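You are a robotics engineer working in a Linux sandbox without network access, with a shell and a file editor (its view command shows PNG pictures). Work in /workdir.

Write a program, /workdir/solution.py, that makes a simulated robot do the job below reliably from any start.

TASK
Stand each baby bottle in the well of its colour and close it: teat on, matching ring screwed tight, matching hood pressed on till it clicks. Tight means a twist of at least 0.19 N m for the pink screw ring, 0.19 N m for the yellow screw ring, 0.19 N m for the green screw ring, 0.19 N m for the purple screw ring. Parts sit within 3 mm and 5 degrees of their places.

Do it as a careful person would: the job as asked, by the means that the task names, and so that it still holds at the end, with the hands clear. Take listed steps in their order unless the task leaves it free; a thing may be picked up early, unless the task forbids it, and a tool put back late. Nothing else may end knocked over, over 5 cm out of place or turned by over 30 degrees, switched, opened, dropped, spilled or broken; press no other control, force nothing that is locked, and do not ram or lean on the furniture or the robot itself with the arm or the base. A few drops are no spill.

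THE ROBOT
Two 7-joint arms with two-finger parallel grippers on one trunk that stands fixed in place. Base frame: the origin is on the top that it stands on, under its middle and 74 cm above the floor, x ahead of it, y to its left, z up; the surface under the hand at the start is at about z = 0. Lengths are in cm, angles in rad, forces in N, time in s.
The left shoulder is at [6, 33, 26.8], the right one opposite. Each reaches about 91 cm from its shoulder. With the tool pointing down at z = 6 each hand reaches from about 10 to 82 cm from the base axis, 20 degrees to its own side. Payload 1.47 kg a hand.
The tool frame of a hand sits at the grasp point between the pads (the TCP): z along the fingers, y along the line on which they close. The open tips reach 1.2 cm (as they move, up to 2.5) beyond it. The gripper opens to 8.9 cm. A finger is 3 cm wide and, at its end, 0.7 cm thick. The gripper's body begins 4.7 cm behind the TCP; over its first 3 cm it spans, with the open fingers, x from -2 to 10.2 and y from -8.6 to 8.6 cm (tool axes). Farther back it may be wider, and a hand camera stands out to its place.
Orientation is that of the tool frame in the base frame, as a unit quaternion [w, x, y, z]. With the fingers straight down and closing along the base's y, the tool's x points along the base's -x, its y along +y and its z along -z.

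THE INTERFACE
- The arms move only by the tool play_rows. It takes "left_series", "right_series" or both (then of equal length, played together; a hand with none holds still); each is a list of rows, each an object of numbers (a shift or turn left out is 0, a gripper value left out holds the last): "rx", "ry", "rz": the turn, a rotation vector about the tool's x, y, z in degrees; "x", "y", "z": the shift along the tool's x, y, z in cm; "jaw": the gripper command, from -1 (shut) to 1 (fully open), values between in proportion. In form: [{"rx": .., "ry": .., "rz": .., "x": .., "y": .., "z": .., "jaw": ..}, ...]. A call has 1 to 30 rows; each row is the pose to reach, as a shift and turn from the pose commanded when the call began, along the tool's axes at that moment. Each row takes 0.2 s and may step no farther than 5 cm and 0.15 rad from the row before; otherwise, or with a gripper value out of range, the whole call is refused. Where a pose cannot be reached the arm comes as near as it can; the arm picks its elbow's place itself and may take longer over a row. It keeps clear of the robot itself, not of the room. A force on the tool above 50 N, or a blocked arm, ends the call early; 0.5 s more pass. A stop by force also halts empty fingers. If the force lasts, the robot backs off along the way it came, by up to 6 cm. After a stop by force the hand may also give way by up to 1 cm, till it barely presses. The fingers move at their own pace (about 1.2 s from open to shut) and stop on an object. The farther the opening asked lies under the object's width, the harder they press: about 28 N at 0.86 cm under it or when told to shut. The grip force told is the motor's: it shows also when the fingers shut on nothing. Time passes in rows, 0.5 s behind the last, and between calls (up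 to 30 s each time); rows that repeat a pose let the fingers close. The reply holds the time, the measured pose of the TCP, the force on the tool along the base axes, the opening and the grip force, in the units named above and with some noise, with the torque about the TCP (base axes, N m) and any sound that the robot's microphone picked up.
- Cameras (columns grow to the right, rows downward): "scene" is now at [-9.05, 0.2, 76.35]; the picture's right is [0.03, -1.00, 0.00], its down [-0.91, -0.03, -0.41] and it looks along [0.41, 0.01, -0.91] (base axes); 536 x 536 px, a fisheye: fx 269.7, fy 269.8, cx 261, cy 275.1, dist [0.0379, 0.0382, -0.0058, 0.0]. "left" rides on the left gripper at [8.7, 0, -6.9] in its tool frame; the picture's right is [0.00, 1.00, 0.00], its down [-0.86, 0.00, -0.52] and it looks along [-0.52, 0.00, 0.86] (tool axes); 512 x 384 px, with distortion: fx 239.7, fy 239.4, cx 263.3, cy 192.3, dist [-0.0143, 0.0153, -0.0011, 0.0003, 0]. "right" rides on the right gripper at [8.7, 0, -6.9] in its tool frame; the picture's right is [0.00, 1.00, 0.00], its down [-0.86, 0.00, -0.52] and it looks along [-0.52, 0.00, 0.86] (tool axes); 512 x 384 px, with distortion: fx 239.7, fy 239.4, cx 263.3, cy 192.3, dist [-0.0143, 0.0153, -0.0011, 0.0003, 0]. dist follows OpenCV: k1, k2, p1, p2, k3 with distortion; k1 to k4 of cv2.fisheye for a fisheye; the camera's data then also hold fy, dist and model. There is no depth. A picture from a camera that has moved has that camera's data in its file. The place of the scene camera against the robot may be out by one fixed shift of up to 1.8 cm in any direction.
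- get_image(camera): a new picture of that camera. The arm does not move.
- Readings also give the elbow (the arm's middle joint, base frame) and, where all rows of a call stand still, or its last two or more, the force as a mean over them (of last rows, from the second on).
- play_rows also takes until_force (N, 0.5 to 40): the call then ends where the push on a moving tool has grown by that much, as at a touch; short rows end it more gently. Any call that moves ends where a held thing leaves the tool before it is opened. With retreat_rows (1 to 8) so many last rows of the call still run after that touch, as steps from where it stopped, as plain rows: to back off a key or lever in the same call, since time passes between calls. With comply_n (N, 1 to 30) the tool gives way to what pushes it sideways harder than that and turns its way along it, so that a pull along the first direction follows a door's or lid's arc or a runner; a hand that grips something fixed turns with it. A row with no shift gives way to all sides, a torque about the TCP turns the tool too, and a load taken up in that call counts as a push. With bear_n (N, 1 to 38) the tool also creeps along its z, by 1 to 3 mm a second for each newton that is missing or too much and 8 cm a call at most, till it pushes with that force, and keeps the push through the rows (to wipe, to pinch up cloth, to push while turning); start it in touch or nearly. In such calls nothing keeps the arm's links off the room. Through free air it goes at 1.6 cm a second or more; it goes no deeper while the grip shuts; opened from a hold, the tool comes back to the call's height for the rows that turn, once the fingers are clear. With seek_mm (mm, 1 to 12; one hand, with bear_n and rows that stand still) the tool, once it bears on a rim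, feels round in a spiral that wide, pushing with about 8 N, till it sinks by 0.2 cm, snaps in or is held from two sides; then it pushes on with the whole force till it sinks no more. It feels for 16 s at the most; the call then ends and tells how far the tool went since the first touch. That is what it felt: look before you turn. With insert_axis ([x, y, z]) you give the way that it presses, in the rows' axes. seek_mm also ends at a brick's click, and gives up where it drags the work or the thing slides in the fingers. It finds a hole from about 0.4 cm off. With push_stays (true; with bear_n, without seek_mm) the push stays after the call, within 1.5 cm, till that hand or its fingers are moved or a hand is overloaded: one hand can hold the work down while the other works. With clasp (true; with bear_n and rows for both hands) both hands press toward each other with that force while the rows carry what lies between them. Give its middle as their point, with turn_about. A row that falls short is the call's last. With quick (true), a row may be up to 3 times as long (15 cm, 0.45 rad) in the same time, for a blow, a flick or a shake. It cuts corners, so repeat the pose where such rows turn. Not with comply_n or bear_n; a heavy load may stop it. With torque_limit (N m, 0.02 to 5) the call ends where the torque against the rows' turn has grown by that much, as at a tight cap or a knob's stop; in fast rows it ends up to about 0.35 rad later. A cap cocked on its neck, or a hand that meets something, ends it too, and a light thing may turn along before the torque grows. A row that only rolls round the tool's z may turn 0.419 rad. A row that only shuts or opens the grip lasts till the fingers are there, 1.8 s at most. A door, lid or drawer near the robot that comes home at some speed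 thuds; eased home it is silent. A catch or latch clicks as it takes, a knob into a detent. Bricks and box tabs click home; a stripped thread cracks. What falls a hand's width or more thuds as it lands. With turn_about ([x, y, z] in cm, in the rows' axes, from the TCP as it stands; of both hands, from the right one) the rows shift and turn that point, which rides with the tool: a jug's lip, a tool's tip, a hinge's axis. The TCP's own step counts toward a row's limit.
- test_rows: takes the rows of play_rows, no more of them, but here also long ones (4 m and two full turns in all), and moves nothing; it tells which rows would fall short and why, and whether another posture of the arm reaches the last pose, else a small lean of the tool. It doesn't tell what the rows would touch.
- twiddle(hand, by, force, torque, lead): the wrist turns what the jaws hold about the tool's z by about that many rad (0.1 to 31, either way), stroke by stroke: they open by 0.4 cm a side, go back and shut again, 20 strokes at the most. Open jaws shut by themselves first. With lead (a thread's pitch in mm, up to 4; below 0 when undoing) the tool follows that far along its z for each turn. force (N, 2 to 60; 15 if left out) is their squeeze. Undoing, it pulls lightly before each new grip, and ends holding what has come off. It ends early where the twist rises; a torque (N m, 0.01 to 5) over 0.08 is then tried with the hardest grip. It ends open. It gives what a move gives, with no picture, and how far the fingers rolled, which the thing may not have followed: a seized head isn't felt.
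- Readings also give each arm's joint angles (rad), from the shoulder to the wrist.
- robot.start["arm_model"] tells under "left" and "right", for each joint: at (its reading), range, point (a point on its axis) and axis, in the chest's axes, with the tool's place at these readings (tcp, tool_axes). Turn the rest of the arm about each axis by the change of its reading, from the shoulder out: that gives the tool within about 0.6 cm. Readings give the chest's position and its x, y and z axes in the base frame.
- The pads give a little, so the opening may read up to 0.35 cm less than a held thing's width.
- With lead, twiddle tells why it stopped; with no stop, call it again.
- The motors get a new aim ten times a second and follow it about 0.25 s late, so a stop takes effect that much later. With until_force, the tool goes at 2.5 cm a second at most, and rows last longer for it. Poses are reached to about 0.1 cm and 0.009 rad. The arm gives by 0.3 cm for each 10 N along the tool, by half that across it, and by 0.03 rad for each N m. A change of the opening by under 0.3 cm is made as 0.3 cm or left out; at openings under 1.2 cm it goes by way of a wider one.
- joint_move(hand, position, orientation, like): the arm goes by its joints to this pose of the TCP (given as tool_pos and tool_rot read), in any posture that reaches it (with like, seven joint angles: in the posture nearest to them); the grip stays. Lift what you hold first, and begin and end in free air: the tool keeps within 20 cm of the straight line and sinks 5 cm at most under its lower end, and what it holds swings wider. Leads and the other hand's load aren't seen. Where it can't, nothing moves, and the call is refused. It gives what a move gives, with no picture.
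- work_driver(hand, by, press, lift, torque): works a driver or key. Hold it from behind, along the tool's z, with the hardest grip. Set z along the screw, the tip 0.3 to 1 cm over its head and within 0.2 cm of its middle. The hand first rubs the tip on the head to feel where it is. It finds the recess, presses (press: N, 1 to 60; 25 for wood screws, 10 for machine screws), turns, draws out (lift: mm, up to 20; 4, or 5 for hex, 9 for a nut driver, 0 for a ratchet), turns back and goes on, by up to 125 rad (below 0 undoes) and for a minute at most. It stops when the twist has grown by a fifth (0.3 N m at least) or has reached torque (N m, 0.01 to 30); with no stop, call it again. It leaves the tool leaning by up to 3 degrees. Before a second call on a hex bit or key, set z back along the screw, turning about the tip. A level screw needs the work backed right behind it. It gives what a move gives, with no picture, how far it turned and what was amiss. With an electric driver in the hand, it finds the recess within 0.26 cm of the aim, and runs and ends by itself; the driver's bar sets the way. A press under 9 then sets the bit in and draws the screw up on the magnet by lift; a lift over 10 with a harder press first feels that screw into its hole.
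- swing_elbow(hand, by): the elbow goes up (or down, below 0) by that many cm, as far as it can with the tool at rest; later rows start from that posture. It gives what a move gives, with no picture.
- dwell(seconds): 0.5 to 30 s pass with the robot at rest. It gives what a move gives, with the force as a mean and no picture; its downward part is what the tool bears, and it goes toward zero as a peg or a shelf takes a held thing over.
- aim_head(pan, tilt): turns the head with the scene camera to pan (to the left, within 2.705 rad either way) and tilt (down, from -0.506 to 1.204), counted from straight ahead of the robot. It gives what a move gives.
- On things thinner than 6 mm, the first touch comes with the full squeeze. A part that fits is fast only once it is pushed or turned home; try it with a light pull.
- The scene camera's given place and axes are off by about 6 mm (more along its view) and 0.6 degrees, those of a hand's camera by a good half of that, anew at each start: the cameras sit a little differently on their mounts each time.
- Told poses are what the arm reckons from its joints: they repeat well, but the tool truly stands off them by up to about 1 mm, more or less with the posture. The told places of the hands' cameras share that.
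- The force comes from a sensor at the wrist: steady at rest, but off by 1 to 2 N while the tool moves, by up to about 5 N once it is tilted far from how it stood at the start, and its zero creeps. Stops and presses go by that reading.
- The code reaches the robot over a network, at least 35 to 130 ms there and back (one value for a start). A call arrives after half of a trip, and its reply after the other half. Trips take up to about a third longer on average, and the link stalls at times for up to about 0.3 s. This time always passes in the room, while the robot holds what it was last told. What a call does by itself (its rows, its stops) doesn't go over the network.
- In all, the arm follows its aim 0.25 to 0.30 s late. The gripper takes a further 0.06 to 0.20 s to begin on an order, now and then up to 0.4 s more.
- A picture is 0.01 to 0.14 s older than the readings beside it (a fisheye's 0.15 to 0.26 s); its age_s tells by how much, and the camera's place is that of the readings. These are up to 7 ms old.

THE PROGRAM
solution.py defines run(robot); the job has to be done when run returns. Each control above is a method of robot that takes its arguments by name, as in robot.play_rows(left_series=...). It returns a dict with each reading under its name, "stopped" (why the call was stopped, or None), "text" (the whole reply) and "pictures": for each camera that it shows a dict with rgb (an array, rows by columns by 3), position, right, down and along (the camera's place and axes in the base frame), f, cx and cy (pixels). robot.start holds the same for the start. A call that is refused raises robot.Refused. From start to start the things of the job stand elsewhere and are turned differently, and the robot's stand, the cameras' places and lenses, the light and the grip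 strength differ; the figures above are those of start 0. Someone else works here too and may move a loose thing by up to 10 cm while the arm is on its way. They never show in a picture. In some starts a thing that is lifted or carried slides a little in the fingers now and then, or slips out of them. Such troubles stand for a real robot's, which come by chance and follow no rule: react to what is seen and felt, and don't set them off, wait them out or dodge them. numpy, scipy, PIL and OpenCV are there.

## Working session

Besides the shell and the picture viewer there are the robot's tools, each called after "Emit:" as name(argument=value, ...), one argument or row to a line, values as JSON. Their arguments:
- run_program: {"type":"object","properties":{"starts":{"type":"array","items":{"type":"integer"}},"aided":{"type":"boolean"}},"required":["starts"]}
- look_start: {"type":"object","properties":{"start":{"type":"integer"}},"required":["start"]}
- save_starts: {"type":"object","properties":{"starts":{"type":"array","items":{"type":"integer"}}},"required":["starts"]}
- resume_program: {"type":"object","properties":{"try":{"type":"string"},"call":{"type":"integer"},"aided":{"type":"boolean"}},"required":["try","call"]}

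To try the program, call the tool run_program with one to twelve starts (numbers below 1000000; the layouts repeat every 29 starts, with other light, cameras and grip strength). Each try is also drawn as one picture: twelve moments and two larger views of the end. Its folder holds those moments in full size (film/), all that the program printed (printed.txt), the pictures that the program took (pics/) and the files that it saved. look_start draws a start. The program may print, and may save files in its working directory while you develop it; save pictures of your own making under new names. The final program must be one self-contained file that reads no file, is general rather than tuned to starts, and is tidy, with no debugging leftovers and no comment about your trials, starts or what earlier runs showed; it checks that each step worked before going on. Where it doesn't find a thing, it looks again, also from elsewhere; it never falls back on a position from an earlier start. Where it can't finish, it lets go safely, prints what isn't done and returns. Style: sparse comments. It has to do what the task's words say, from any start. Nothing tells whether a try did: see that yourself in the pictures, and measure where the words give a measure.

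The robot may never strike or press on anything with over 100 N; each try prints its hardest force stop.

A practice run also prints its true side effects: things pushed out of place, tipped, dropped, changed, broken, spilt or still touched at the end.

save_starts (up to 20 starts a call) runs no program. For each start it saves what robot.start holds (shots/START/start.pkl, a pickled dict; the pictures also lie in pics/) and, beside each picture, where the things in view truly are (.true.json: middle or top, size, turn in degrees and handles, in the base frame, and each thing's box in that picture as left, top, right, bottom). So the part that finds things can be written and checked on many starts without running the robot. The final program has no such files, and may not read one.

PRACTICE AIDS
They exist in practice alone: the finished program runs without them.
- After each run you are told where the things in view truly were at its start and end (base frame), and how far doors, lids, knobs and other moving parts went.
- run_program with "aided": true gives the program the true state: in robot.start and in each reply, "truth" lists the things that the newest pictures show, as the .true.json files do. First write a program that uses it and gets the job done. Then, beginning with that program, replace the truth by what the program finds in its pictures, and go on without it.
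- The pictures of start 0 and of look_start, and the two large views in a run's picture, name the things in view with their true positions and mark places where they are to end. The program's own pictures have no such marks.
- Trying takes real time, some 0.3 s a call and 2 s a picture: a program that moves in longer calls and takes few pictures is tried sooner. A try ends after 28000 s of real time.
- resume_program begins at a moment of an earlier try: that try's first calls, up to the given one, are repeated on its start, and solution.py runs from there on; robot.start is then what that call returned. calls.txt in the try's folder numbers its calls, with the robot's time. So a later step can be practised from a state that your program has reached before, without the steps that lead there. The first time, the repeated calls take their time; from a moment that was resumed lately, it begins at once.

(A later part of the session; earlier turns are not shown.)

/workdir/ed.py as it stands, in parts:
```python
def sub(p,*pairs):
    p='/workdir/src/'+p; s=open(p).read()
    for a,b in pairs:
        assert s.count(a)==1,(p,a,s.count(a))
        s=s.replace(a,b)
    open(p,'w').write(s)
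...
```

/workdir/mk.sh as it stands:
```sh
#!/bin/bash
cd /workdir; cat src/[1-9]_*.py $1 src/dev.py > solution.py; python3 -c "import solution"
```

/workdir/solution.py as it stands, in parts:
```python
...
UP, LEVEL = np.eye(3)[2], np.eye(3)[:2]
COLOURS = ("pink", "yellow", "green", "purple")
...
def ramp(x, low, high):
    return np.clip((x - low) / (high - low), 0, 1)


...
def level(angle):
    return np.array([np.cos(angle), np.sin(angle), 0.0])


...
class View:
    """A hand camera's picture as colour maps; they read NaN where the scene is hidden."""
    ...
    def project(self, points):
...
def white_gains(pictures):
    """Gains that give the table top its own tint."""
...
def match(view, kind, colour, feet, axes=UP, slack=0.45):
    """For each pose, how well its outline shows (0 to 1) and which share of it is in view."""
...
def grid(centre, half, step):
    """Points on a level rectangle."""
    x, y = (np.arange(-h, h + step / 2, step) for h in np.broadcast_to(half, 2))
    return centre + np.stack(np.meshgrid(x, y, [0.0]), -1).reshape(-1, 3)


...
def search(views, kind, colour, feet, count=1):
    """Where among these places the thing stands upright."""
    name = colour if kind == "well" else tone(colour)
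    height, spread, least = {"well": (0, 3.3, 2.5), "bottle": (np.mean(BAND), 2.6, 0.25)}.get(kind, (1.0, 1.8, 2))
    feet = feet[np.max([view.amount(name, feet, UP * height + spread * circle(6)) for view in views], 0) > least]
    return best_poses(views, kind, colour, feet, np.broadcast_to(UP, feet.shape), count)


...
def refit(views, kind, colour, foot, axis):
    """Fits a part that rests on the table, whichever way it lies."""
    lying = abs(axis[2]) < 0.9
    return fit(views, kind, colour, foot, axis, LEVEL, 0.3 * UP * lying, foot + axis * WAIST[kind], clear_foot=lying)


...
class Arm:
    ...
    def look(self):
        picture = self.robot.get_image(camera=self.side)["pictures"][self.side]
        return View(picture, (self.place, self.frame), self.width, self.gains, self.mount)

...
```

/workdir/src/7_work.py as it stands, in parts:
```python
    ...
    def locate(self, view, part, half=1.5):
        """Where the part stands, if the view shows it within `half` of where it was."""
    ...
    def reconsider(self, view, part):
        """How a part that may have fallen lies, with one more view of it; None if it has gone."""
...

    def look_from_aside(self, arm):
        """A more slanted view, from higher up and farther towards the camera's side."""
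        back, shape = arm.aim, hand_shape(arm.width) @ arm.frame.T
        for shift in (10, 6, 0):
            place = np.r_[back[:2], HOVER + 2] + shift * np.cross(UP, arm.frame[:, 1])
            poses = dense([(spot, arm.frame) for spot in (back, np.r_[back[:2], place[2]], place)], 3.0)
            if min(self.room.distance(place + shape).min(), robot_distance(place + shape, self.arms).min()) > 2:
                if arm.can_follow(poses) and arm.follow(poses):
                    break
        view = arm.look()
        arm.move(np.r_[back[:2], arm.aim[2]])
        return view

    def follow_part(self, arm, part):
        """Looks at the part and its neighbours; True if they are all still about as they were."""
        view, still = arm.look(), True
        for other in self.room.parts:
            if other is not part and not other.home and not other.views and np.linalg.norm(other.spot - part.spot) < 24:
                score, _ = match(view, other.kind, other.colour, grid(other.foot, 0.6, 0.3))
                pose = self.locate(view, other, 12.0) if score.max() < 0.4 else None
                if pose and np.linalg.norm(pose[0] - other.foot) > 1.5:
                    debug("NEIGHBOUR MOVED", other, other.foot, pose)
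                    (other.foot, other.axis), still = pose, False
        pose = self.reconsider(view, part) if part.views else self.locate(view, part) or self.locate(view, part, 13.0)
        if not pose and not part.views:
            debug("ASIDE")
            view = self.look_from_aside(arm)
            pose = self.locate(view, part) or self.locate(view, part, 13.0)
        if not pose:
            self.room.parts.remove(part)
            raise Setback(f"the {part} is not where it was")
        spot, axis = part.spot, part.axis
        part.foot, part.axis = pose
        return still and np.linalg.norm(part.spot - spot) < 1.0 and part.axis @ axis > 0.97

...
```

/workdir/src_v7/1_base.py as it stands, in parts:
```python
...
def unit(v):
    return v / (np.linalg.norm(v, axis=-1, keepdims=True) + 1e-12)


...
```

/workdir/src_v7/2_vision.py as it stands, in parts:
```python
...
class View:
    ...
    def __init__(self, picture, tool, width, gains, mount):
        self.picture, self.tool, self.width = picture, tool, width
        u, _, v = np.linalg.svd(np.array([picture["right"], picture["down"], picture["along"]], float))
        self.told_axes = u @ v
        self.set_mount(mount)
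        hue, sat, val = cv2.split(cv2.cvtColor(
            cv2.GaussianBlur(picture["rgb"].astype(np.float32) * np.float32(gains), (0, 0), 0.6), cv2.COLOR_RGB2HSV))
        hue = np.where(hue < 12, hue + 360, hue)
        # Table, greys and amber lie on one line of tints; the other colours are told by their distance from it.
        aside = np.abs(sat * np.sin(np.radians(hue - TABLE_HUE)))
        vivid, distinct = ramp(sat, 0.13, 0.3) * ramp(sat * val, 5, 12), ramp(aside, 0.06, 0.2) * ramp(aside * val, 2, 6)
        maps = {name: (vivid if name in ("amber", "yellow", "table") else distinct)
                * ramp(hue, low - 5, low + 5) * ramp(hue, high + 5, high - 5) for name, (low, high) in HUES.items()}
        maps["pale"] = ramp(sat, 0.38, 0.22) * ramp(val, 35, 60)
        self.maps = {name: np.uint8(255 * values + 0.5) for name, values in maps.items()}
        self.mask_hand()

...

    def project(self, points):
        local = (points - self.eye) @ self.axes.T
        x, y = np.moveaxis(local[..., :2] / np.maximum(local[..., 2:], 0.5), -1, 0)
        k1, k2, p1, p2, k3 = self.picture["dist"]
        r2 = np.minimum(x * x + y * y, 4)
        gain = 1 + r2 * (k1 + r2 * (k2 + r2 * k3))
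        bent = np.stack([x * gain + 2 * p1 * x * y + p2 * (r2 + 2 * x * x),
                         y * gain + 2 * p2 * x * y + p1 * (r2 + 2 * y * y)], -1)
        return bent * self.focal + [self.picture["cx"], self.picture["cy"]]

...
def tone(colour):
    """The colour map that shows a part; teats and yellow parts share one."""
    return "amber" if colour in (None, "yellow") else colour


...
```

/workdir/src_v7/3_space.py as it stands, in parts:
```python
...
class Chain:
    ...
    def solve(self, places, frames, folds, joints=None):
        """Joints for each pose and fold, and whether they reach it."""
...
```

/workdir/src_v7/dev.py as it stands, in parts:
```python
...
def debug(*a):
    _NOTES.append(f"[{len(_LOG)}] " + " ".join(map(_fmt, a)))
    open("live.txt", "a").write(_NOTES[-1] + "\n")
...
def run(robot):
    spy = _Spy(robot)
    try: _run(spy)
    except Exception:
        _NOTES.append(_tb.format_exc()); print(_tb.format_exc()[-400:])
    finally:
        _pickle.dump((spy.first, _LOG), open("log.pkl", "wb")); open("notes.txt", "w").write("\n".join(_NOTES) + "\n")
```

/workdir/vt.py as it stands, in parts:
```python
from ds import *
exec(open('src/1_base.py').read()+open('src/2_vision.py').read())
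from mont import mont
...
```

View /workdir/v/q.png

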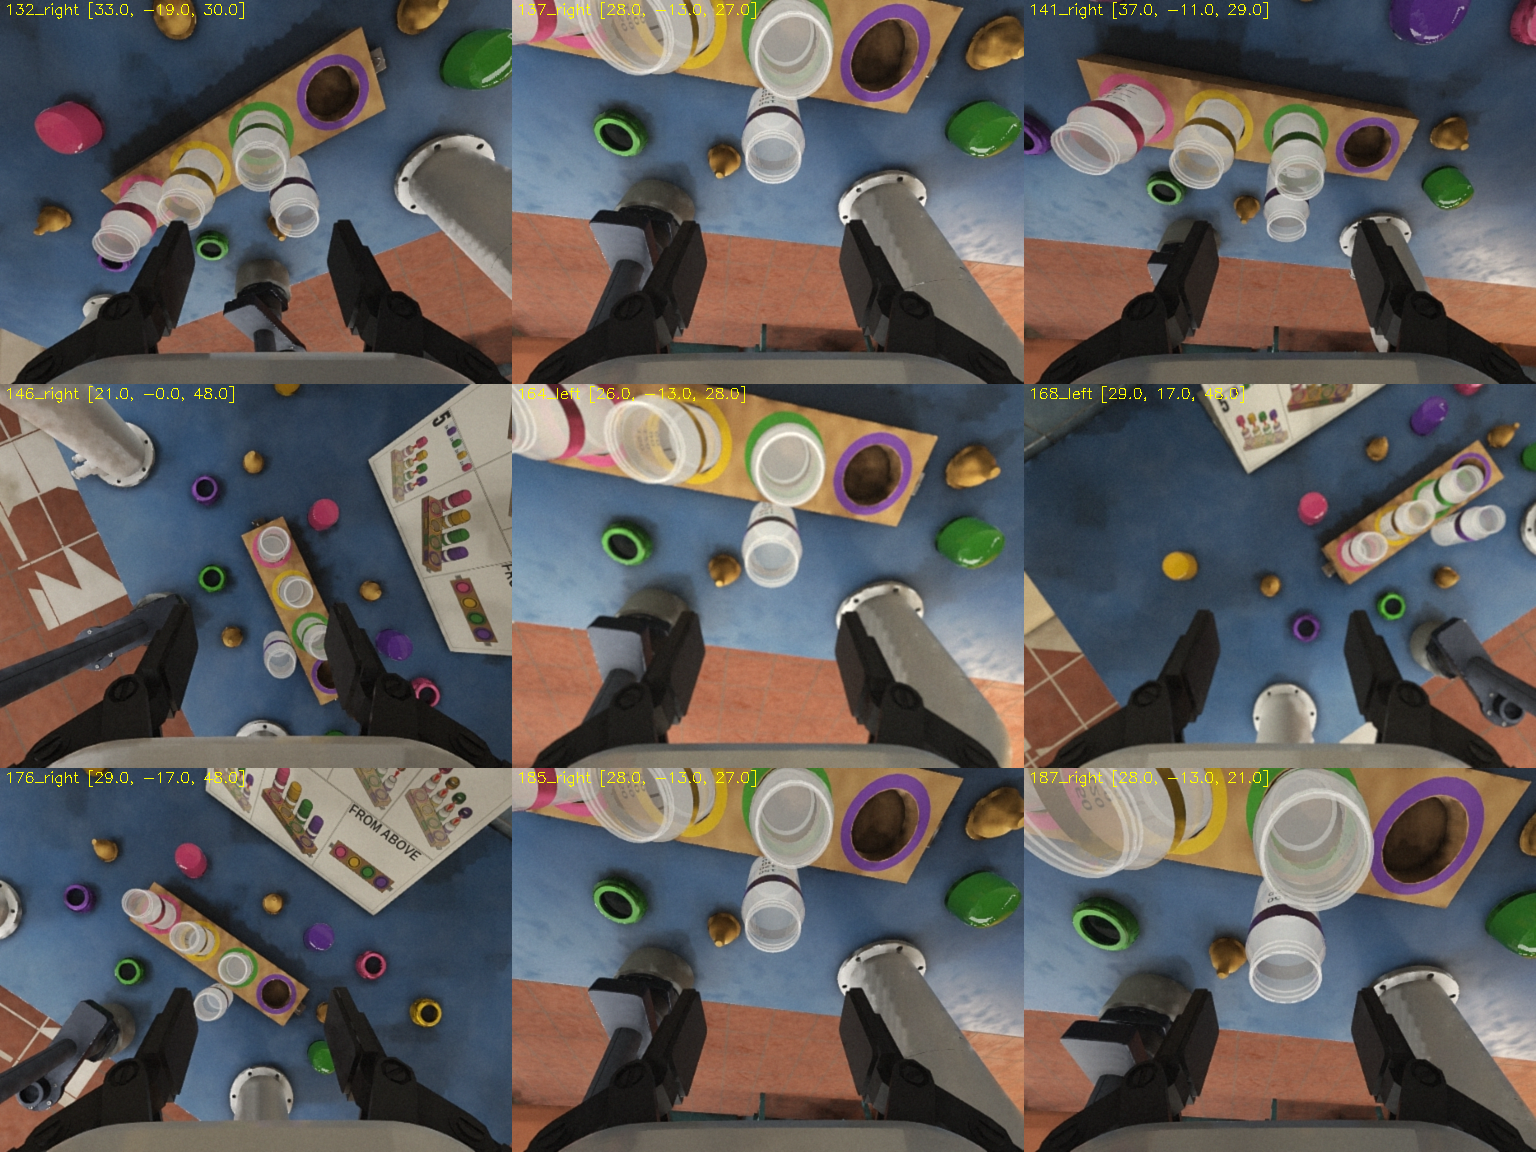

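```bash
cd /workdir && ./mk.sh && cp solution.py soldev.py && cp final_042.py solution.py && ls runs/045_start5005/pics | head -8; cat runs/045_start5005/pics/137_right.json; cat > t15.py <<'E'
import cv2,numpy as np,json,soldev as S
from soldev import *
S.debug=lambda *a:None
def load(d,n):
    j=json.load(open(d+n+'.json')); j['rgb']=cv2.imread(d+n+'.png')[...,::-1].copy(); return j
def view(d,n,width=7.2):
    p=load(d,n); side=n.split('_')[1]; g=white_gains([load(d,'000_'+side)])
    A=np.array([p['right'],p['down'],p['along']]); T=np.array([[0,1,0],[-0.86,0,-0.52],[-0.52,0,0.86]])
    F=A.T@T; place=np.array(p['position'])-F@[8.7,0,-6.9]
    return View(p,(place,F),width,g,np.zeros(7)),g
if __name__=='__main__':
  d='runs/045_start5005/pics/'
  out=[]
  for n in ['132_right','137_right','141_right','164_left','185_right','187_right']:
    v,g=view(d,n)
    hits=search([v],'bottle','purple',grid(np.array([17.9,-14.5,0]),1.5,0.25))
    sc=match(v,'bottle','purple',grid(np.array([17.9,-14.5,0]),1.5,0.25))[0].max()
    r=refit([v],'bottle','purple',hits[0][1] if hits else np.array([17.9,-14.5,0]),UP)
    print(n,g,hits,round(sc,2),r)
    c=np.int32(v.project(np.array([17.9,-14.5,8.0])))
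    im=np.clip(v.picture['rgb']*g,0,255).astype(np.float32); hsv=cv2.cvtColor(cv2.GaussianBlur(im,(0,0),0.6),cv2.COLOR_RGB2HSV)
    sl=np.s_[max(c[1]-45,0):c[1]+35,c[0]-45:c[0]+45]
    m=(hsv[sl][...,2]<90)&(hsv[sl][...,0]>240)
    print('   band hsv',np.percentile(hsv[sl][m],[20,50,80],axis=0).round(2).tolist())
    row=[im[sl][...,::-1].astype(np.uint8)]+[cv2.cvtColor(v.maps[k][sl],cv2.COLOR_GRAY2BGR) for k in ('purple','pink')]
    out.append(cv2.resize(np.vstack(row),(225,600),interpolation=cv2.INTER_NEAREST))
  cv2.imwrite('v/q.png',np.hstack(out))
E
python3 t15.py
```

```text
000_left.json
000_left.png
000_right.json
000_right.png
000_scene.json
000_scene.png
006_left.json
006_left.png
{"position": [27.53, -12.87, 26.63], "right": [0.1723, -0.985, -0.002], "down": [-0.7602, -0.1342, 0.6357], "along": [-0.6265, -0.1081, -0.7719], "f": 239.7, "cx": 263.3, "cy": 192.3, "fy": 239.4, "dist": [-0.0143, 0.0153, -0.0011, 0.0003, 0], "model": "radial", "age_s": 0.034}132_right [0.94 1.   1.12] [(np.float64(0.060575086505190334), array([ 18.4, -14.5,   0. ]), array([0., 0., 1.]))] 0.51 (array([ 18.37, -14.5 ,   0.  ]), array([0., 0., 1.]), np.float64(0.6625))
   band hsv [[257.26, 0.16, 41.48], [270.25, 0.26, 50.92], [282.71, 0.35, 65.64]]
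137_right [0.94 1.   1.12] [] 0.38 (array([ 18.  , -14.31,   0.  ]), array([0., 0., 1.]), np.float64(0.525))
   band hsv [[266.86, 0.14, 53.52], [285.67, 0.18, 64.91], [310.2, 0.25, 74.1]]
141_right [0.94 1.   1.12] [] 0.24 (array([ 18.46, -14.33,   0.  ]), array([0., 0., 1.]), np.float64(0.225))
   band hsv [[253.89, 0.18, 50.15], [265.38, 0.35, 57.7], [277.88, 0.45, 73.61]]
164_left [0.92 1.   1.16] [] 0.07 (array([ 17.46, -14.28,   0.  ]), array([0., 0., 1.]), np.float64(0.1125))
   band hsv [[255.78, 0.06, 62.94], [283.43, 0.07, 72.85], [313.48, 0.09, 80.45]]
185_right [0.94 1.   1.12] [] 0.33 (array([ 18.04, -14.3 ,   0.  ]), array([0., 0., 1.]), np.float64(0.5625))
   band hsv [[262.72, 0.14, 50.96], [282.28, 0.19, 60.81], [308.86, 0.26, 72.51]]
187_right [0.94 1.   1.12] [(np.float64(0.021269492502883514), array([ 17.9 , -14.25,   0.  ]), array([0., 0., 1.]))] 0.47 (array([ 18.06, -14.28,   0.  ]), array([0., 0., 1.]), np.float64(0.6))
   band hsv [[269.18, 0.23, 46.21], [284.9, 0.29, 50.91], [295.07, 0.34, 70.09]]
```

View /workdir/v/q.png

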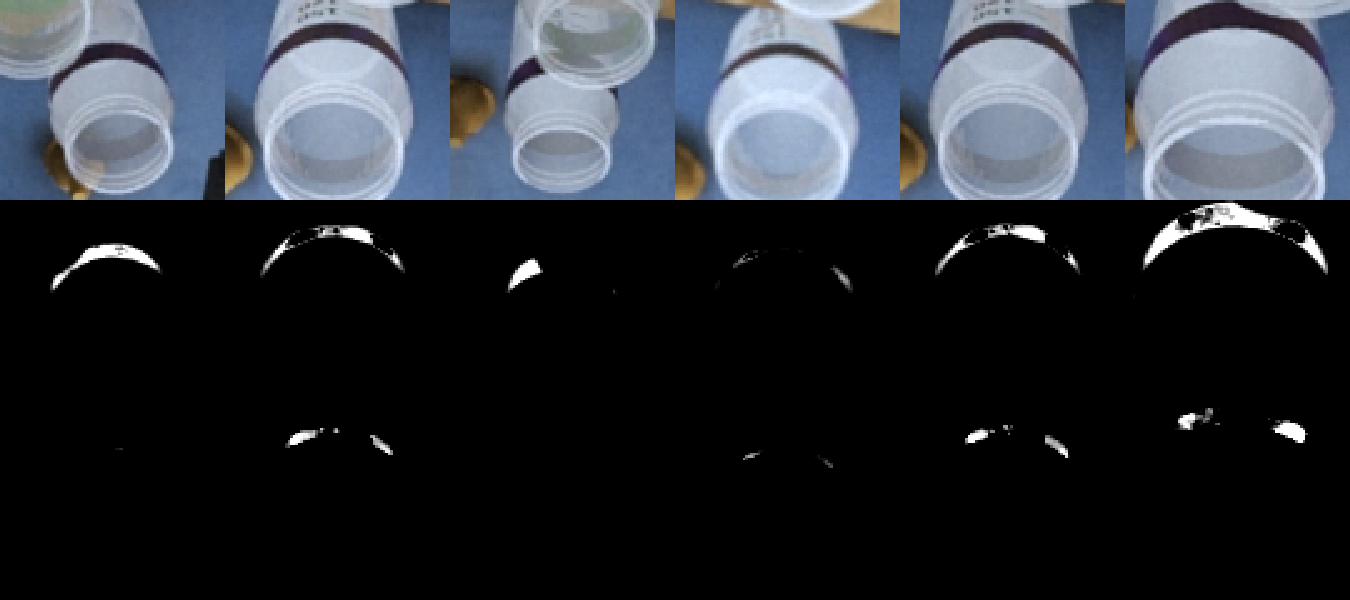

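```bash
cd /workdir && cat vt.py; python3 - <<'E'
from ed import *
sub('2_vision.py',('''        maps["pale"] = ramp(sat, 0.38, 0.22) * ramp(val, 35, 60)
''','''        maps["pale"] = ramp(sat, 0.38, 0.22) * ramp(val, 35, 60)
        maps["dark"] = ramp(val / (cv2.dilate(val, np.ones((21, 21))) + 1), 0.72, 0.52) * (1 - maps["table"])
'''))
E
./mk.sh && cp solution.py soldev.py && cp final_042.py solution.py
cat > t16.py <<'E'
from t15 import *
import glob,re,pickle,sys
d='runs/045_start5005/pics/'
def both(v,colour,foot):
    out=[]
    for name in (colour,'dark'):
        feet=grid(foot,1.5,0.25); sc=match(v,'bottle',name,feet)[0]
        f,_,q=refit([v],'bottle',name,feet[sc.argmax()],UP)
        out.append((sc.max(),q,f))
    return out
for n in ['132_right','137_right','141_right','164_left','185_right','187_right']:
    v,g=view(d,n); print(n,both(v,'purple',np.array([17.9,-14.5,0])))
rows=[]
for run in sorted(glob.glob('runs/0[34]*_start*/notes.txt'))[-40:]:
    run=run[:-9]
    try: first,L=pickle.load(open(run+'log.pkl','rb'))
    except Exception: continue
    pics={}
    for f in glob.glob(run+'pics/*.json'):
        if 'true' in f or 'scene' in f: continue
        j=json.load(open(f)); pics[tuple(np.round(j['position'],2))+tuple(np.round(j['right'],3))]=f.split('/')[-1][:-5]
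    for l in open(run+'notes.txt'):
        m=re.match(r'\[(\d+)\] locate (\w+) bottle 1.50 .*\[(.*)\]',l)
        if not m: continue
        e=L[int(m[1])-1]
        if e[0]!='get_image': continue
        p=list(e[2]['pictures'].values())[0]; n=pics.get(tuple(np.round(p['position'],2))+tuple(np.round(p['right'],3)))
        if not n: continue
        v,g=view(run+'pics/',n); (s0,q0,f0),(s1,q1,f1)=both(v,m[2],np.array(m[3].split(),float))
        # a place where no bottle stands
        ghost=max(match(v,'bottle','dark',grid(np.array(m[3].split(),float)+level(a)*7,1.5,0.25))[0].max() for a in (0,1.6,3.1,4.7))
        rows.append((COLOURS.index(m[2]),s0,q0,s1,q1,np.linalg.norm(f0-f1),ghost))
R=np.array(rows); print(len(R))
for k,c in enumerate(COLOURS):
    print(c,(R[:,0]==k).sum()); print(np.percentile(R[R[:,0]==k,1:],[0,5,50,95,100],axis=0).round(2))
E
timeout 550 python3 t16.py
```

```text
from ds import *
exec(open('src/1_base.py').read()+open('src/2_vision.py').read())
from mont import mont
def views_of(run):
    d,first,L,P=load(run)
    gains={}
    for s in('left','right'):
        p=dict(first['pictures'][s]); p['rgb']=cv2.imread(f'{d}/pics/000_{s}.png')[...,::-1].copy(); gains[s]=white_gains([p])
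    return d,first,L,P,gains
def mk(e,gains,mount):
    return View(rgb(e),e['tool'],e['width'],gains[e['side']],mount)
def kind_of(t):
    w=t['name'].split()
    return w[-1],(None if w[-1]=='teat' else w[0])
def foot_of(t): return np.array([*t['centre'][:2],t['foot_top_z'][0]])
def zoom(v,centre,items,half=70,k=4,gain=1.4):
    c=np.int32(v.project(np.array(centre))); x0,y0=np.clip(c-half,0,[512-2*half,384-2*half])
    im=cv2.resize(cv2.convertScaleAbs(v.picture['rgb'][y0:y0+2*half,x0:x0+2*half,::-1],alpha=gain),None,fx=k,fy=k,interpolation=cv2.INTER_CUBIC)
    for pts,col in items:
        for u in v.project(pts):
            if np.isfinite(u).all(): cv2.circle(im,tuple(int(round(a)) for a in (u-[x0,y0]+.5)*k-.5),1,col,-1)
    return im
132_right [(np.float64(0.5105750865051903), np.float64(0.6625), array([ 18.37, -14.5 ,   0.  ])), (np.float64(0.6574608996539792), np.float64(0.6625), array([ 18.39, -14.48,   0.  ]))]
137_right [(np.float64(0.38081790657439446), np.float64(0.525), array([ 18.  , -14.31,   0.  ])), (np.float64(0.6645417820069203), np.float64(0.7625), array([ 18.03, -14.31,   0.  ]))]
141_right [(np.float64(0.23828918685121112), np.float64(0.225), array([ 18.46, -14.34,   0.  ])), (np.float64(0.38812976954564987), np.float64(0.375), array([ 18.51, -14.36,   0.  ]))]
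164_left [(np.float64(0.07441937716262974), np.float64(0.1125), array([ 17.45, -14.28,   0.  ])), (np.float64(0.5486491061130333), np.float64(0.6875), array([ 17.51, -14.26,   0.  ]))]
185_right [(np.float64(0.33225570934256055), np.float64(0.5625), array([ 18.04, -14.3 ,   0.  ])), (np.float64(0.6647070934256056), np.float64(0.7625), array([ 18.06, -14.29,   0.  ]))]
187_right [(np.float64(0.4712694925028835), np.float64(0.6), array([ 18.06, -14.28,   0.  ])), (np.float64(0.6651117070357555), np.float64(0.775), array([ 18.1 , -14.29,   0.  ]))]
319
pink 80
[[0.43 0.46 0.04 0.02 0.   0.04]
 [0.65 0.65 0.09 0.11 0.01 0.1 ]
 [0.78 0.76 0.15 0.22 0.83 0.2 ]
 [0.89 0.86 0.75 0.79 2.5  0.46]
 [0.97 0.91 0.82 0.8  3.76 0.5 ]]
yellow 79
[[0.51 0.59 0.02 0.   0.   0.05]
 [0.62 0.69 0.04 0.02 0.02 0.1 ]
 [0.73 0.76 0.1  0.15 1.49 0.2 ]
 [0.85 0.87 0.3  0.45 3.37 0.31]
 [0.9  0.92 0.72 0.76 3.55 0.34]]
green 80
[[0.56 0.62 0.12 0.11 0.   0.08]
 [0.68 0.75 0.21 0.28 0.01 0.11]
 [0.84 0.79 0.49 0.62 0.02 0.25]
 [0.92 0.84 0.74 0.76 0.12 0.41]
 [0.99 0.9  0.8  0.79 2.56 0.45]]
purple 80
[[0.49 0.6  0.09 0.   0.01 0.05]
 [0.62 0.71 0.11 0.1  0.01 0.09]
 [0.82 0.79 0.22 0.27 0.08 0.19]
 [0.9  0.86 0.61 0.73 2.34 0.38]
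 [0.92 0.96 0.79 0.78 3.8  0.48]]
```

```bash
cd /workdir && python3 - <<'E'
from ed import *
sub('2_vision.py',('''    def project(self, points):
''','''    def lenient(self, colour):
        """The same view with all that is dark counted as this colour, for a bottle's band in the shade."""
        view = copy(self)
        view.maps = {**self.maps, tone(colour): np.maximum(self.maps[tone(colour)], self.maps["dark"])}
        return view

    def project(self, points):
'''))
E
./mk.sh && cp solution.py soldev.py && cp final_042.py solution.py
cat > t16.py <<'E'
from t15 import *
import glob,re,pickle,sys
d='runs/045_start5005/pics/'
def both(v,colour,foot):
    out=[]
    for w in (v,v.lenient(colour)):
        feet=grid(foot,1.5,0.25); sc=match(w,'bottle',colour,feet)[0]
        f,_,q=refit([w],'bottle',colour,feet[sc.argmax()],UP)
        out.append((sc.max(),q,f))
    return out
for n in ['132_right','137_right','141_right','164_left','185_right','187_right']:
    v,g=view(d,n); print(n,[(round(float(a),2),round(float(b),2),c) for a,b,c in both(v,'purple',np.array([17.9,-14.5,0]))])
rows=[];seats=[]
for run in sorted(glob.glob('runs/0[34]*_start*/notes.txt'))[-30:]:
    run=run[:-9]
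    try: first,L=pickle.load(open(run+'log.pkl','rb'))
    except Exception: continue
    pics={}
    for f in glob.glob(run+'pics/*.json'):
        if 'true' in f or 'scene' in f: continue
        j=json.load(open(f)); pics[tuple(np.round(j['position'],2))+tuple(np.round(j['right'],3))]=f.split('/')[-1][:-5]
    last=''
    lines=open(run+'notes.txt').readlines()
    for k,l in enumerate(lines):
        if '=====' in l: last=l
        m=re.match(r'\[(\d+)\] (locate) (\w+) bottle 1.50 .*\[(.*)\]',l) or ('bottle' in last and re.match(r'\[(\d+)\] (seat) bottle (\w+) .*\[(.*)\]',l))
        if not m: continue
        e=L[int(m[1])-1]
        if e[0]!='get_image': continue
        p=list(e[2]['pictures'].values())[0]; n=pics.get(tuple(np.round(p['position'],2))+tuple(np.round(p['right'],3)))
        if not n: continue
        foot=np.array(m[4].split(),float)
        v,g=view(run+'pics/',n); (s0,q0,f0),(s1,q1,f1)=both(v,m[3],foot)
        ghost=max(match(v.lenient(m[3]),'bottle',m[3],grid(foot+level(a)*7,1.5,0.25))[0].max() for a in (0,1.6,3.1,4.7))
        (rows if m[2]=='locate' else seats).append((COLOURS.index(m[3]),s0,q0,s1,q1,np.linalg.norm(f0-f1),ghost))
for R in (np.array(rows),np.array(seats)):
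  print('----',len(R))
  for k,c in enumerate(COLOURS):
    print(c,(R[:,0]==k).sum(),np.percentile(R[R[:,0]==k,1:],[0,5,50,100],axis=0).round(2).tolist())
E
timeout 570 python3 t16.py
```

```text
132_right [(0.51, 0.66, array([ 18.37, -14.5 ,   0.  ])), (0.66, 0.66, array([ 18.39, -14.48,   0.  ]))]
137_right [(0.38, 0.53, array([ 18.  , -14.31,   0.  ])), (0.66, 0.76, array([ 18.03, -14.31,   0.  ]))]
141_right [(0.24, 0.23, array([ 18.46, -14.34,   0.  ])), (0.39, 0.36, array([ 18.52, -14.36,   0.  ]))]
164_left [(0.07, 0.11, array([ 17.45, -14.28,   0.  ])), (0.56, 0.69, array([ 17.51, -14.26,   0.  ]))]
185_right [(0.33, 0.56, array([ 18.04, -14.3 ,   0.  ])), (0.66, 0.76, array([ 18.06, -14.29,   0.  ]))]
187_right [(0.47, 0.6, array([ 18.06, -14.28,   0.  ])), (0.67, 0.78, array([ 18.1 , -14.29,   0.  ]))]
---- 238
pink 60 [[0.48, 0.52, 0.68, 0.65, 0.0, 0.04], [0.66, 0.66, 0.71, 0.7, 0.0, 0.12], [0.77, 0.78, 0.79, 0.79, 0.01, 0.22], [0.97, 0.91, 0.95, 0.92, 0.04, 0.5]]
yellow 58 [[0.59, 0.6, 0.6, 0.6, 0.0, 0.07], [0.62, 0.69, 0.63, 0.71, 0.0, 0.11], [0.7, 0.76, 0.72, 0.76, 0.0, 0.22], [0.86, 0.92, 0.89, 0.92, 0.05, 0.51]]
green 60 [[0.56, 0.62, 0.67, 0.68, 0.0, 0.09], [0.68, 0.75, 0.73, 0.75, 0.0, 0.11], [0.83, 0.79, 0.84, 0.79, 0.0, 0.27], [0.94, 0.84, 0.94, 0.85, 0.01, 0.45]]
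purple 60 [[0.49, 0.6, 0.64, 0.71, 0.0, 0.05], [0.62, 0.71, 0.66, 0.72, 0.0, 0.08], [0.82, 0.79, 0.82, 0.79, 0.0, 0.2], [0.91, 0.96, 0.92, 0.95, 0.03, 0.48]]
---- 112
pink 28 [[0.59, 0.52, 0.52, 0.51, 0.0, 0.24], [0.61, 0.55, 0.53, 0.56, 0.0, 0.25], [0.68, 0.74, 0.67, 0.74, 0.0, 0.28], [0.84, 0.89, 0.84, 0.89, 1.53, 0.36]]
yellow 28 [[0.3, 0.29, 0.18, 0.2, 0.0, 0.18], [0.34, 0.33, 0.23, 0.26, 0.0, 0.19], [0.54, 0.62, 0.51, 0.61, 0.01, 0.28], [0.76, 0.76, 0.76, 0.72, 2.53, 0.52]]
green 28 [[0.38, 0.59, 0.35, 0.61, 0.0, 0.19], [0.63, 0.63, 0.58, 0.66, 0.0, 0.23], [0.74, 0.74, 0.73, 0.75, 0.01, 0.34], [0.88, 0.96, 0.83, 0.88, 1.68, 0.64]]
purple 28 [[0.62, 0.64, 0.57, 0.64, 0.0, 0.2], [0.65, 0.68, 0.64, 0.7, 0.0, 0.21], [0.81, 0.78, 0.76, 0.79, 0.01, 0.36], [0.88, 0.98, 0.85, 0.98, 1.7, 0.64]]
```

```bash
cd /workdir && python3 - <<'E'
from ed import *
sub('7_work.py',('''        pose = self.reconsider(view, part) if part.views else self.locate(view, part) or self.locate(view, part, 13.0)
        if not pose and not part.views:
            debug("ASIDE")
            view = self.look_from_aside(arm)
            pose = self.locate(view, part) or self.locate(view, part, 13.0)
''','''        pose = self.find_again(view, part)
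        if not pose and not part.views:
            debug("ASIDE")
            pose = self.find_again(self.look_from_aside(arm), part)
'''),('''    def look_from_aside(self, arm):
''','''    def find_again(self, view, part):
        """The part's foot and axis, whether it has stayed or has been moved; None if the view doesn't show it."""
        pose = self.reconsider(view, part) if part.views else self.locate(view, part) or self.locate(view, part, 13.0)
        if not pose and part.kind == "bottle" and part.upright:
            return self.locate(view.lenient(part.colour), part)
        return pose

    def look_from_aside(self, arm):
'''))
import glob,re,numpy as np,collections
Q=collections.defaultdict(list); Lc=collections.defaultdict(list)
for f in sorted(glob.glob('runs/0[34]*_start*/notes.txt')):
    last=''
    for l in open(f):
        if '=====' in l: last=' '.join(l.split()[-2:])
        m=re.match(r'\[\d+\] check .*, ([\d.]+)\)',l)
        if m: Q[last].append(float(m[1]))
        m=re.match(r'\[\d+\] locate (.*) 1.50 score ([\d.]+) quality ([\d.]+)',l)
        if m: Lc[m[1]].append((float(m[2])+0.45,float(m[3])))
for k in sorted(Q): print('check',k,len(Q[k]),np.percentile(Q[k],[0,2,10,50]).round(2))
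for k in sorted(Lc): print('locate',k,len(Lc[k]),np.percentile(Lc[k],[0,2,10,50],axis=0).T.round(2).tolist())
E
awk '{d=$2-p; p=$2; if($1>110 && $1<250) printf "%s:%s%.1f ", $1, substr($4,1,1), d}' runs/042_start64/calls.txt
```

```text
check green bottle 41 [0.04 0.13 0.54 0.72]
check green hood 35 [0.34 0.48 0.58 0.69]
check green ring 70 [0.81 0.81 0.84 0.89]
check green teat 40 [0.66 0.68 0.75 0.94]
check pink bottle 39 [0.51 0.53 0.57 0.71]
check pink hood 37 [0.28 0.29 0.55 0.62]
check pink ring 68 [0.7  0.72 0.78 0.85]
check pink teat 40 [0.61 0.79 0.88 1.  ]
check purple bottle 39 [0.55 0.6  0.69 0.78]
check purple hood 29 [0.45 0.49 0.54 0.66]
check purple ring 58 [0.73 0.8  0.84 0.91]
check purple teat 37 [0.   0.   0.54 0.98]
check yellow bottle 41 [0.3  0.3  0.36 0.59]
check yellow hood 36 [0.5  0.51 0.53 0.6 ]
check yellow ring 68 [0.52 0.57 0.72 0.78]
check yellow teat 39 [0.72 0.78 0.83 0.92]
locate green bottle 82 [[0.62, 0.64, 0.77, 0.86], [0.62, 0.66, 0.76, 0.79]]
locate green hood 102 [[0.7, 0.75, 0.87, 0.97], [0.5, 0.58, 0.81, 0.94]]
locate green ring 91 [[0.46, 0.71, 0.97, 1.0], [0.42, 0.58, 1.0, 1.0]]
locate pink bottle 86 [[0.49, 0.56, 0.67, 0.8], [0.46, 0.55, 0.7, 0.78]]
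locate pink hood 72 [[0.91, 0.93, 0.96, 1.0], [0.75, 0.75, 0.8, 0.89]]
locate pink ring 89 [[0.45, 0.59, 0.79, 1.0], [0.31, 0.41, 1.0, 1.0]]
locate purple bottle 90 [[0.58, 0.6, 0.68, 0.84], [0.6, 0.64, 0.72, 0.79]]
locate purple hood 95 [[0.61, 0.75, 0.8, 0.91], [0.45, 0.47, 0.57, 0.84]]
locate purple ring 68 [[0.62, 0.92, 0.96, 1.0], [0.62, 0.82, 0.98, 1.0]]
locate teat 419 [[0.45, 0.49, 0.69, 1.0], [0.33, 0.42, 0.7, 1.0]]
locate yellow bottle 99 [[0.49, 0.52, 0.63, 0.72], [0.08, 0.59, 0.69, 0.76]]
locate yellow hood 179 [[0.66, 0.71, 0.71, 0.89], [0.41, 0.5, 0.62, 0.83]]
locate yellow ring 147 [[0.45, 0.47, 0.86, 1.0], [0.26, 0.33, 0.68, 1.0]]
111:g0.0 112:p0.9 113:p2.8 114:g0.0 115:p0.8 116:p3.2 117:p2.2 118:g0.0 119:t0.2 120:p2.1 121:g0.1 122:p0.8 123:p4.2 124:p1.4 125:p1.6 126:g0.0 127:p1.6 128:j1.3 129:t0.1 130:p1.8 131:g0.1 132:p0.8 133:p5.8 134:g0.0 135:p1.0 136:p2.6 137:p2.1 138:g0.1 139:t0.1 140:p2.9 141:g0.1 142:p0.8 143:p2.0 144:p1.6 145:p1.2 146:g0.1 147:p1.7 148:j2.8 149:t0.0 150:p1.4 151:g0.1 152:p0.8 153:p5.8 154:g0.1 155:p2.6 156:p2.1 157:g0.1 158:t0.1 159:p2.8 160:g0.1 161:p0.8 162:p1.9 163:p1.6 164:p1.2 165:g0.1 166:p1.7 167:j1.1 168:j4.0 169:t0.1 170:p1.5 171:g0.1 172:p0.8 173:p5.8 174:g0.1 175:g0.1 176:p0.8 177:p1.5 178:p1.6 179:p1.3 180:j2.3 181:g0.1 182:j2.0 183:g0.0 184:j2.0 185:g0.1 186:j2.9 187:j3.9 188:g0.1 189:j2.1 190:g0.1 191:j2.0 192:g0.0 193:j4.9 194:j3.1 195:t0.1 196:p1.8 197:g0.0 198:p1.2 199:p5.8 200:g0.0 201:p3.0 202:p2.2 203:g0.0 204:t0.1 205:p3.6 206:g0.1 207:p0.8 208:p2.0 209:p1.6 210:p1.3 211:g0.1 212:p2.5 213:j5.7 214:j4.9 215:t0.0 216:p1.4 217:g0.1 218:p0.8 219:p5.8 220:g0.1 221:p1.6 222:p0.8 223:p2.6 224:p2.3 225:g0.1 226:t0.1 227:p2.6 228:g0.0 229:p0.9 230:p1.9 231:p1.6 232:p1.2 233:g0.0 234:p1.7 235:j1.5 236:j1.8 237:t0.1 238:p2.2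 239:g0.0 240:p1.6 241:p6.6 242:p0.8 243:g0.1 244:p0.8 245:p2.0 246:p1.6 247:g0.1 248:t0.1 249:p5.4 
```

```bash
cd /workdir && grep -E -B6 -A3 "check .*, 0\.(0|1|2|30)[0-9]*\)" runs/0[34]*_start*/notes.txt | grep -E "check|SETBACK|=====|DROP" | cut -c6-170 | head -40; python3 - <<'E'
import cv2,numpy as np,json,glob
d='runs/042_start64/pics/'
names=sorted(x.split('/')[-1][:-4] for x in glob.glob(d+'*.png'))[3:]
calls=[int(l.split()[0]) for l in open('runs/042_start64/calls.txt') if 'get_image' in l]
N=dict(zip(calls,names)); ims=[]
for c in (171,174,175,197,200,203):
    n=N[c]; im=cv2.imread(d+n+'.png'); j=json.load(open(d+n+'.json')); cv2.putText(im,n+' '+str(np.round(j['position']).tolist()),(4,14),0,0.5,(0,255,255),1); ims.append(im)
cv2.imwrite('v/q.png',np.vstack([np.hstack(ims[i:i+3]) for i in range(0,6,3)]))
E
```

```text
036_start1/notes.txt:[173] check ([25.11  5.67  0.8 ], [0.07 0.12 0.99], 0.15)
036_start1/notes.txt:[177] check ([25.05  5.62  0.8 ], [-0.03  0.02  1.  ], 0.04)
036_start1/notes.txt-[177] SETBACK the green bottle is not in its place 
036_start1/notes.txt:[241] check ([25.03  5.78  0.8 ], [0.08 0.1  0.99], 0.19)
036_start1/notes.txt:[245] check ([24.92  5.8   0.8 ], [-0.07  0.17  0.98], 0.15)
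036_start1/notes.txt-[245] SETBACK the green bottle is not in its place 
036_start19/notes.txt:[85] check ([24.94 -5.53  0.8 ], [-0.01  0.    1.  ], 0.30)
036_start19/notes.txt-[89] check ([24.97 -5.53  0.8 ], [ 0.04 -0.03  1.  ], 0.33)
036_start19/notes.txt:[720] check ([25.42  3.23 13.  ], [ 0.06 -0.04  1.  ], 0.28)
036_start19/notes.txt:[724] check ([25.1   3.09 13.  ], [ 0.03 -0.01  1.  ], 0.30)
036_start19/notes.txt-[724] SETBACK the pink hood is not in its place 
039_start14/notes.txt:[546] check ([ 25.43 -12.5   11.9 ], [0.03 0.06 1.  ], 0.11)
039_start14/notes.txt:[550] check ([ 25.1  -13.11  11.9 ], [0. 0. 1.], 0.00)
039_start14/notes.txt-[550] SETBACK the teat is not in its place 
039_start14/notes.txt:[845] check ([ 25.   -12.52  11.9 ], [-0.02 -0.03  1.  ], 0.08)
039_start14/notes.txt:[849] check ([ 25.05 -13.04  11.9 ], [0. 0. 1.], 0.00)
039_start14/notes.txt-[849] SETBACK the teat is not in its place 
039_start19/notes.txt:[85] check ([24.95 -5.57  0.8 ], [-0.02  0.01  1.  ], 0.30)
039_start19/notes.txt-[89] check ([24.99 -5.57  0.8 ], [ 0.03 -0.02  1.  ], 0.33)
```

View /workdir/v/q.png

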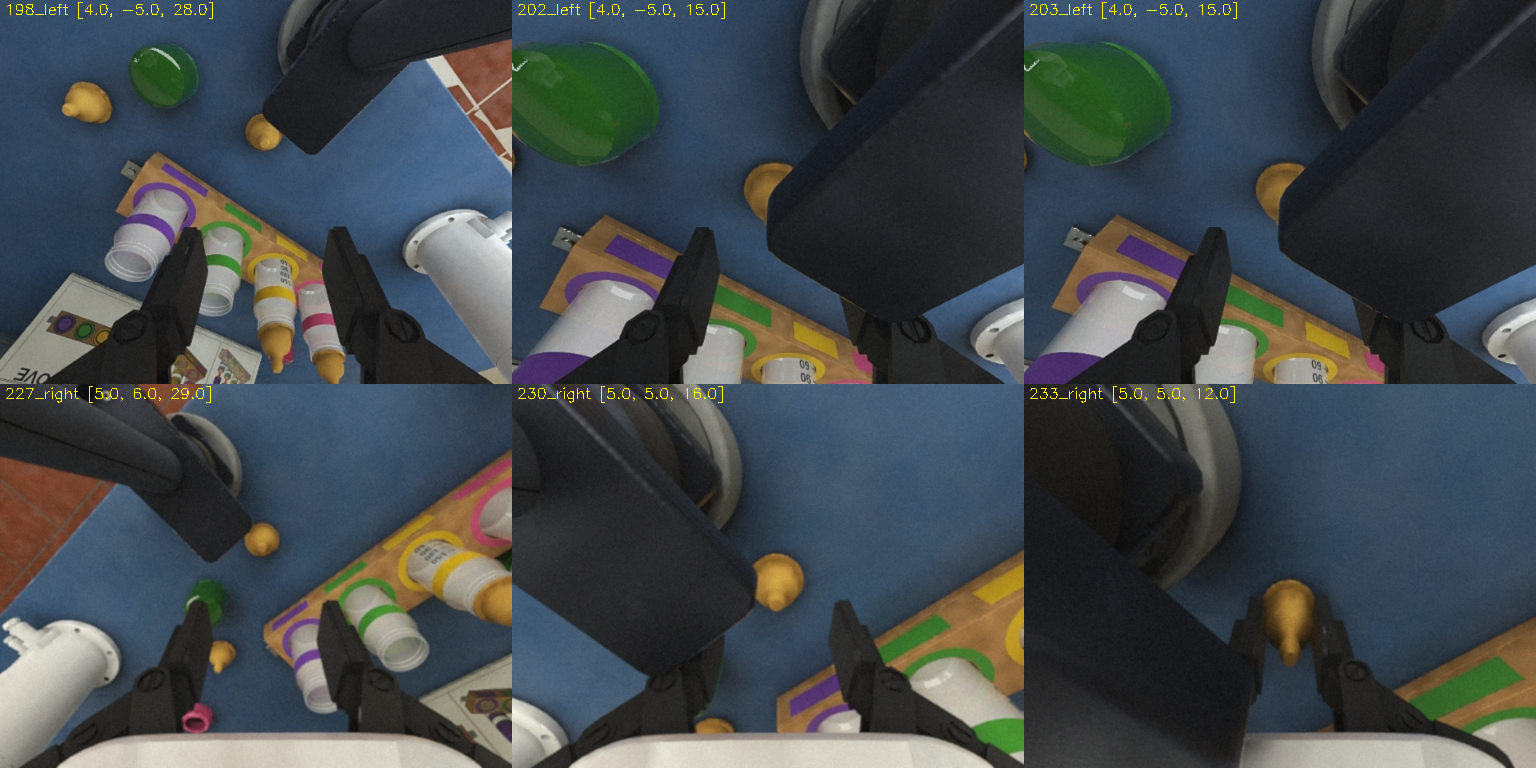

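```bash
cd /workdir && cat > t17.py <<'E'
from t15 import *
d='runs/042_start64/pics/'
def ray(n,px):
    p=load(d,n); u=cv2.undistortPoints(np.float64([[px]]),np.array([[p['f'],0,p['cx']],[0,p['fy'],p['cy']],[0,0,1]]),np.array(p['dist'],float))[0,0]
    return np.array(p['position']),unit(np.r_[u,1]@np.array([p['right'],p['down'],p['along']]))
def tri(*obs):
    A=np.zeros((3,3));b=np.zeros(3);R=[ray(*o) for o in obs]
    for o,v in R: M=np.eye(3)-np.outer(v,v);A+=M;b+=M@o
    x=np.linalg.solve(A,b); return x.round(1),[round(float(np.linalg.norm(np.cross(x-o,v))),2) for o,v in R]
print('right corner',tri(('198_left',(262,106)),('202_left',(768-512,240)),('227_right',(212,563-384)),('230_right',(654,680-384)) if 0 else ('230_right',(654-512,680-384))))
print('left corner',tri(('198_left',(313,155)),('202_left',(890-512,323)),('227_right',(251,527-384)),('230_right',(756-512,600-384))))
import glob
ims=[]
for s in ('runs/042_start64/','runs/045_start5005/'):
    for f in sorted(glob.glob(s+'pics/*.json'))[3:40]:
        n=f.split('/')[-1][:-5]; v,_=view(s+'pics/',n); c=v.project(np.array([2.,0,10]))
        if 80<c[0]<432 and 60<c[1]<280 and abs(v.eye[1])>12 and len(ims)<6:
            ims.append(zoom:=cv2.resize(cv2.convertScaleAbs(v.picture['rgb'][int(c[1])-60:int(c[1])+60,int(c[0])-80:int(c[0])+80,::-1],alpha=2),(512,384),interpolation=cv2.INTER_CUBIC)); print(n,v.eye.round())
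while len(ims)<6: ims.append(ims[0]*0)
cv2.imwrite('v/q.png',np.vstack([np.hstack(ims[i:i+3]) for i in range(0,6,3)]))
E
python3 t17.py
```

```text
right corner (array([ 7.1, -2.3, 10. ]), [0.61, 0.35, 0.25, 0.12])
left corner (array([ 7. ,  2.7, 10.6]), [0.22, 0.26, 0.15, 0.29])
054_left [26. 19. 36.]
137_right [ 28. -13.  27.]
```

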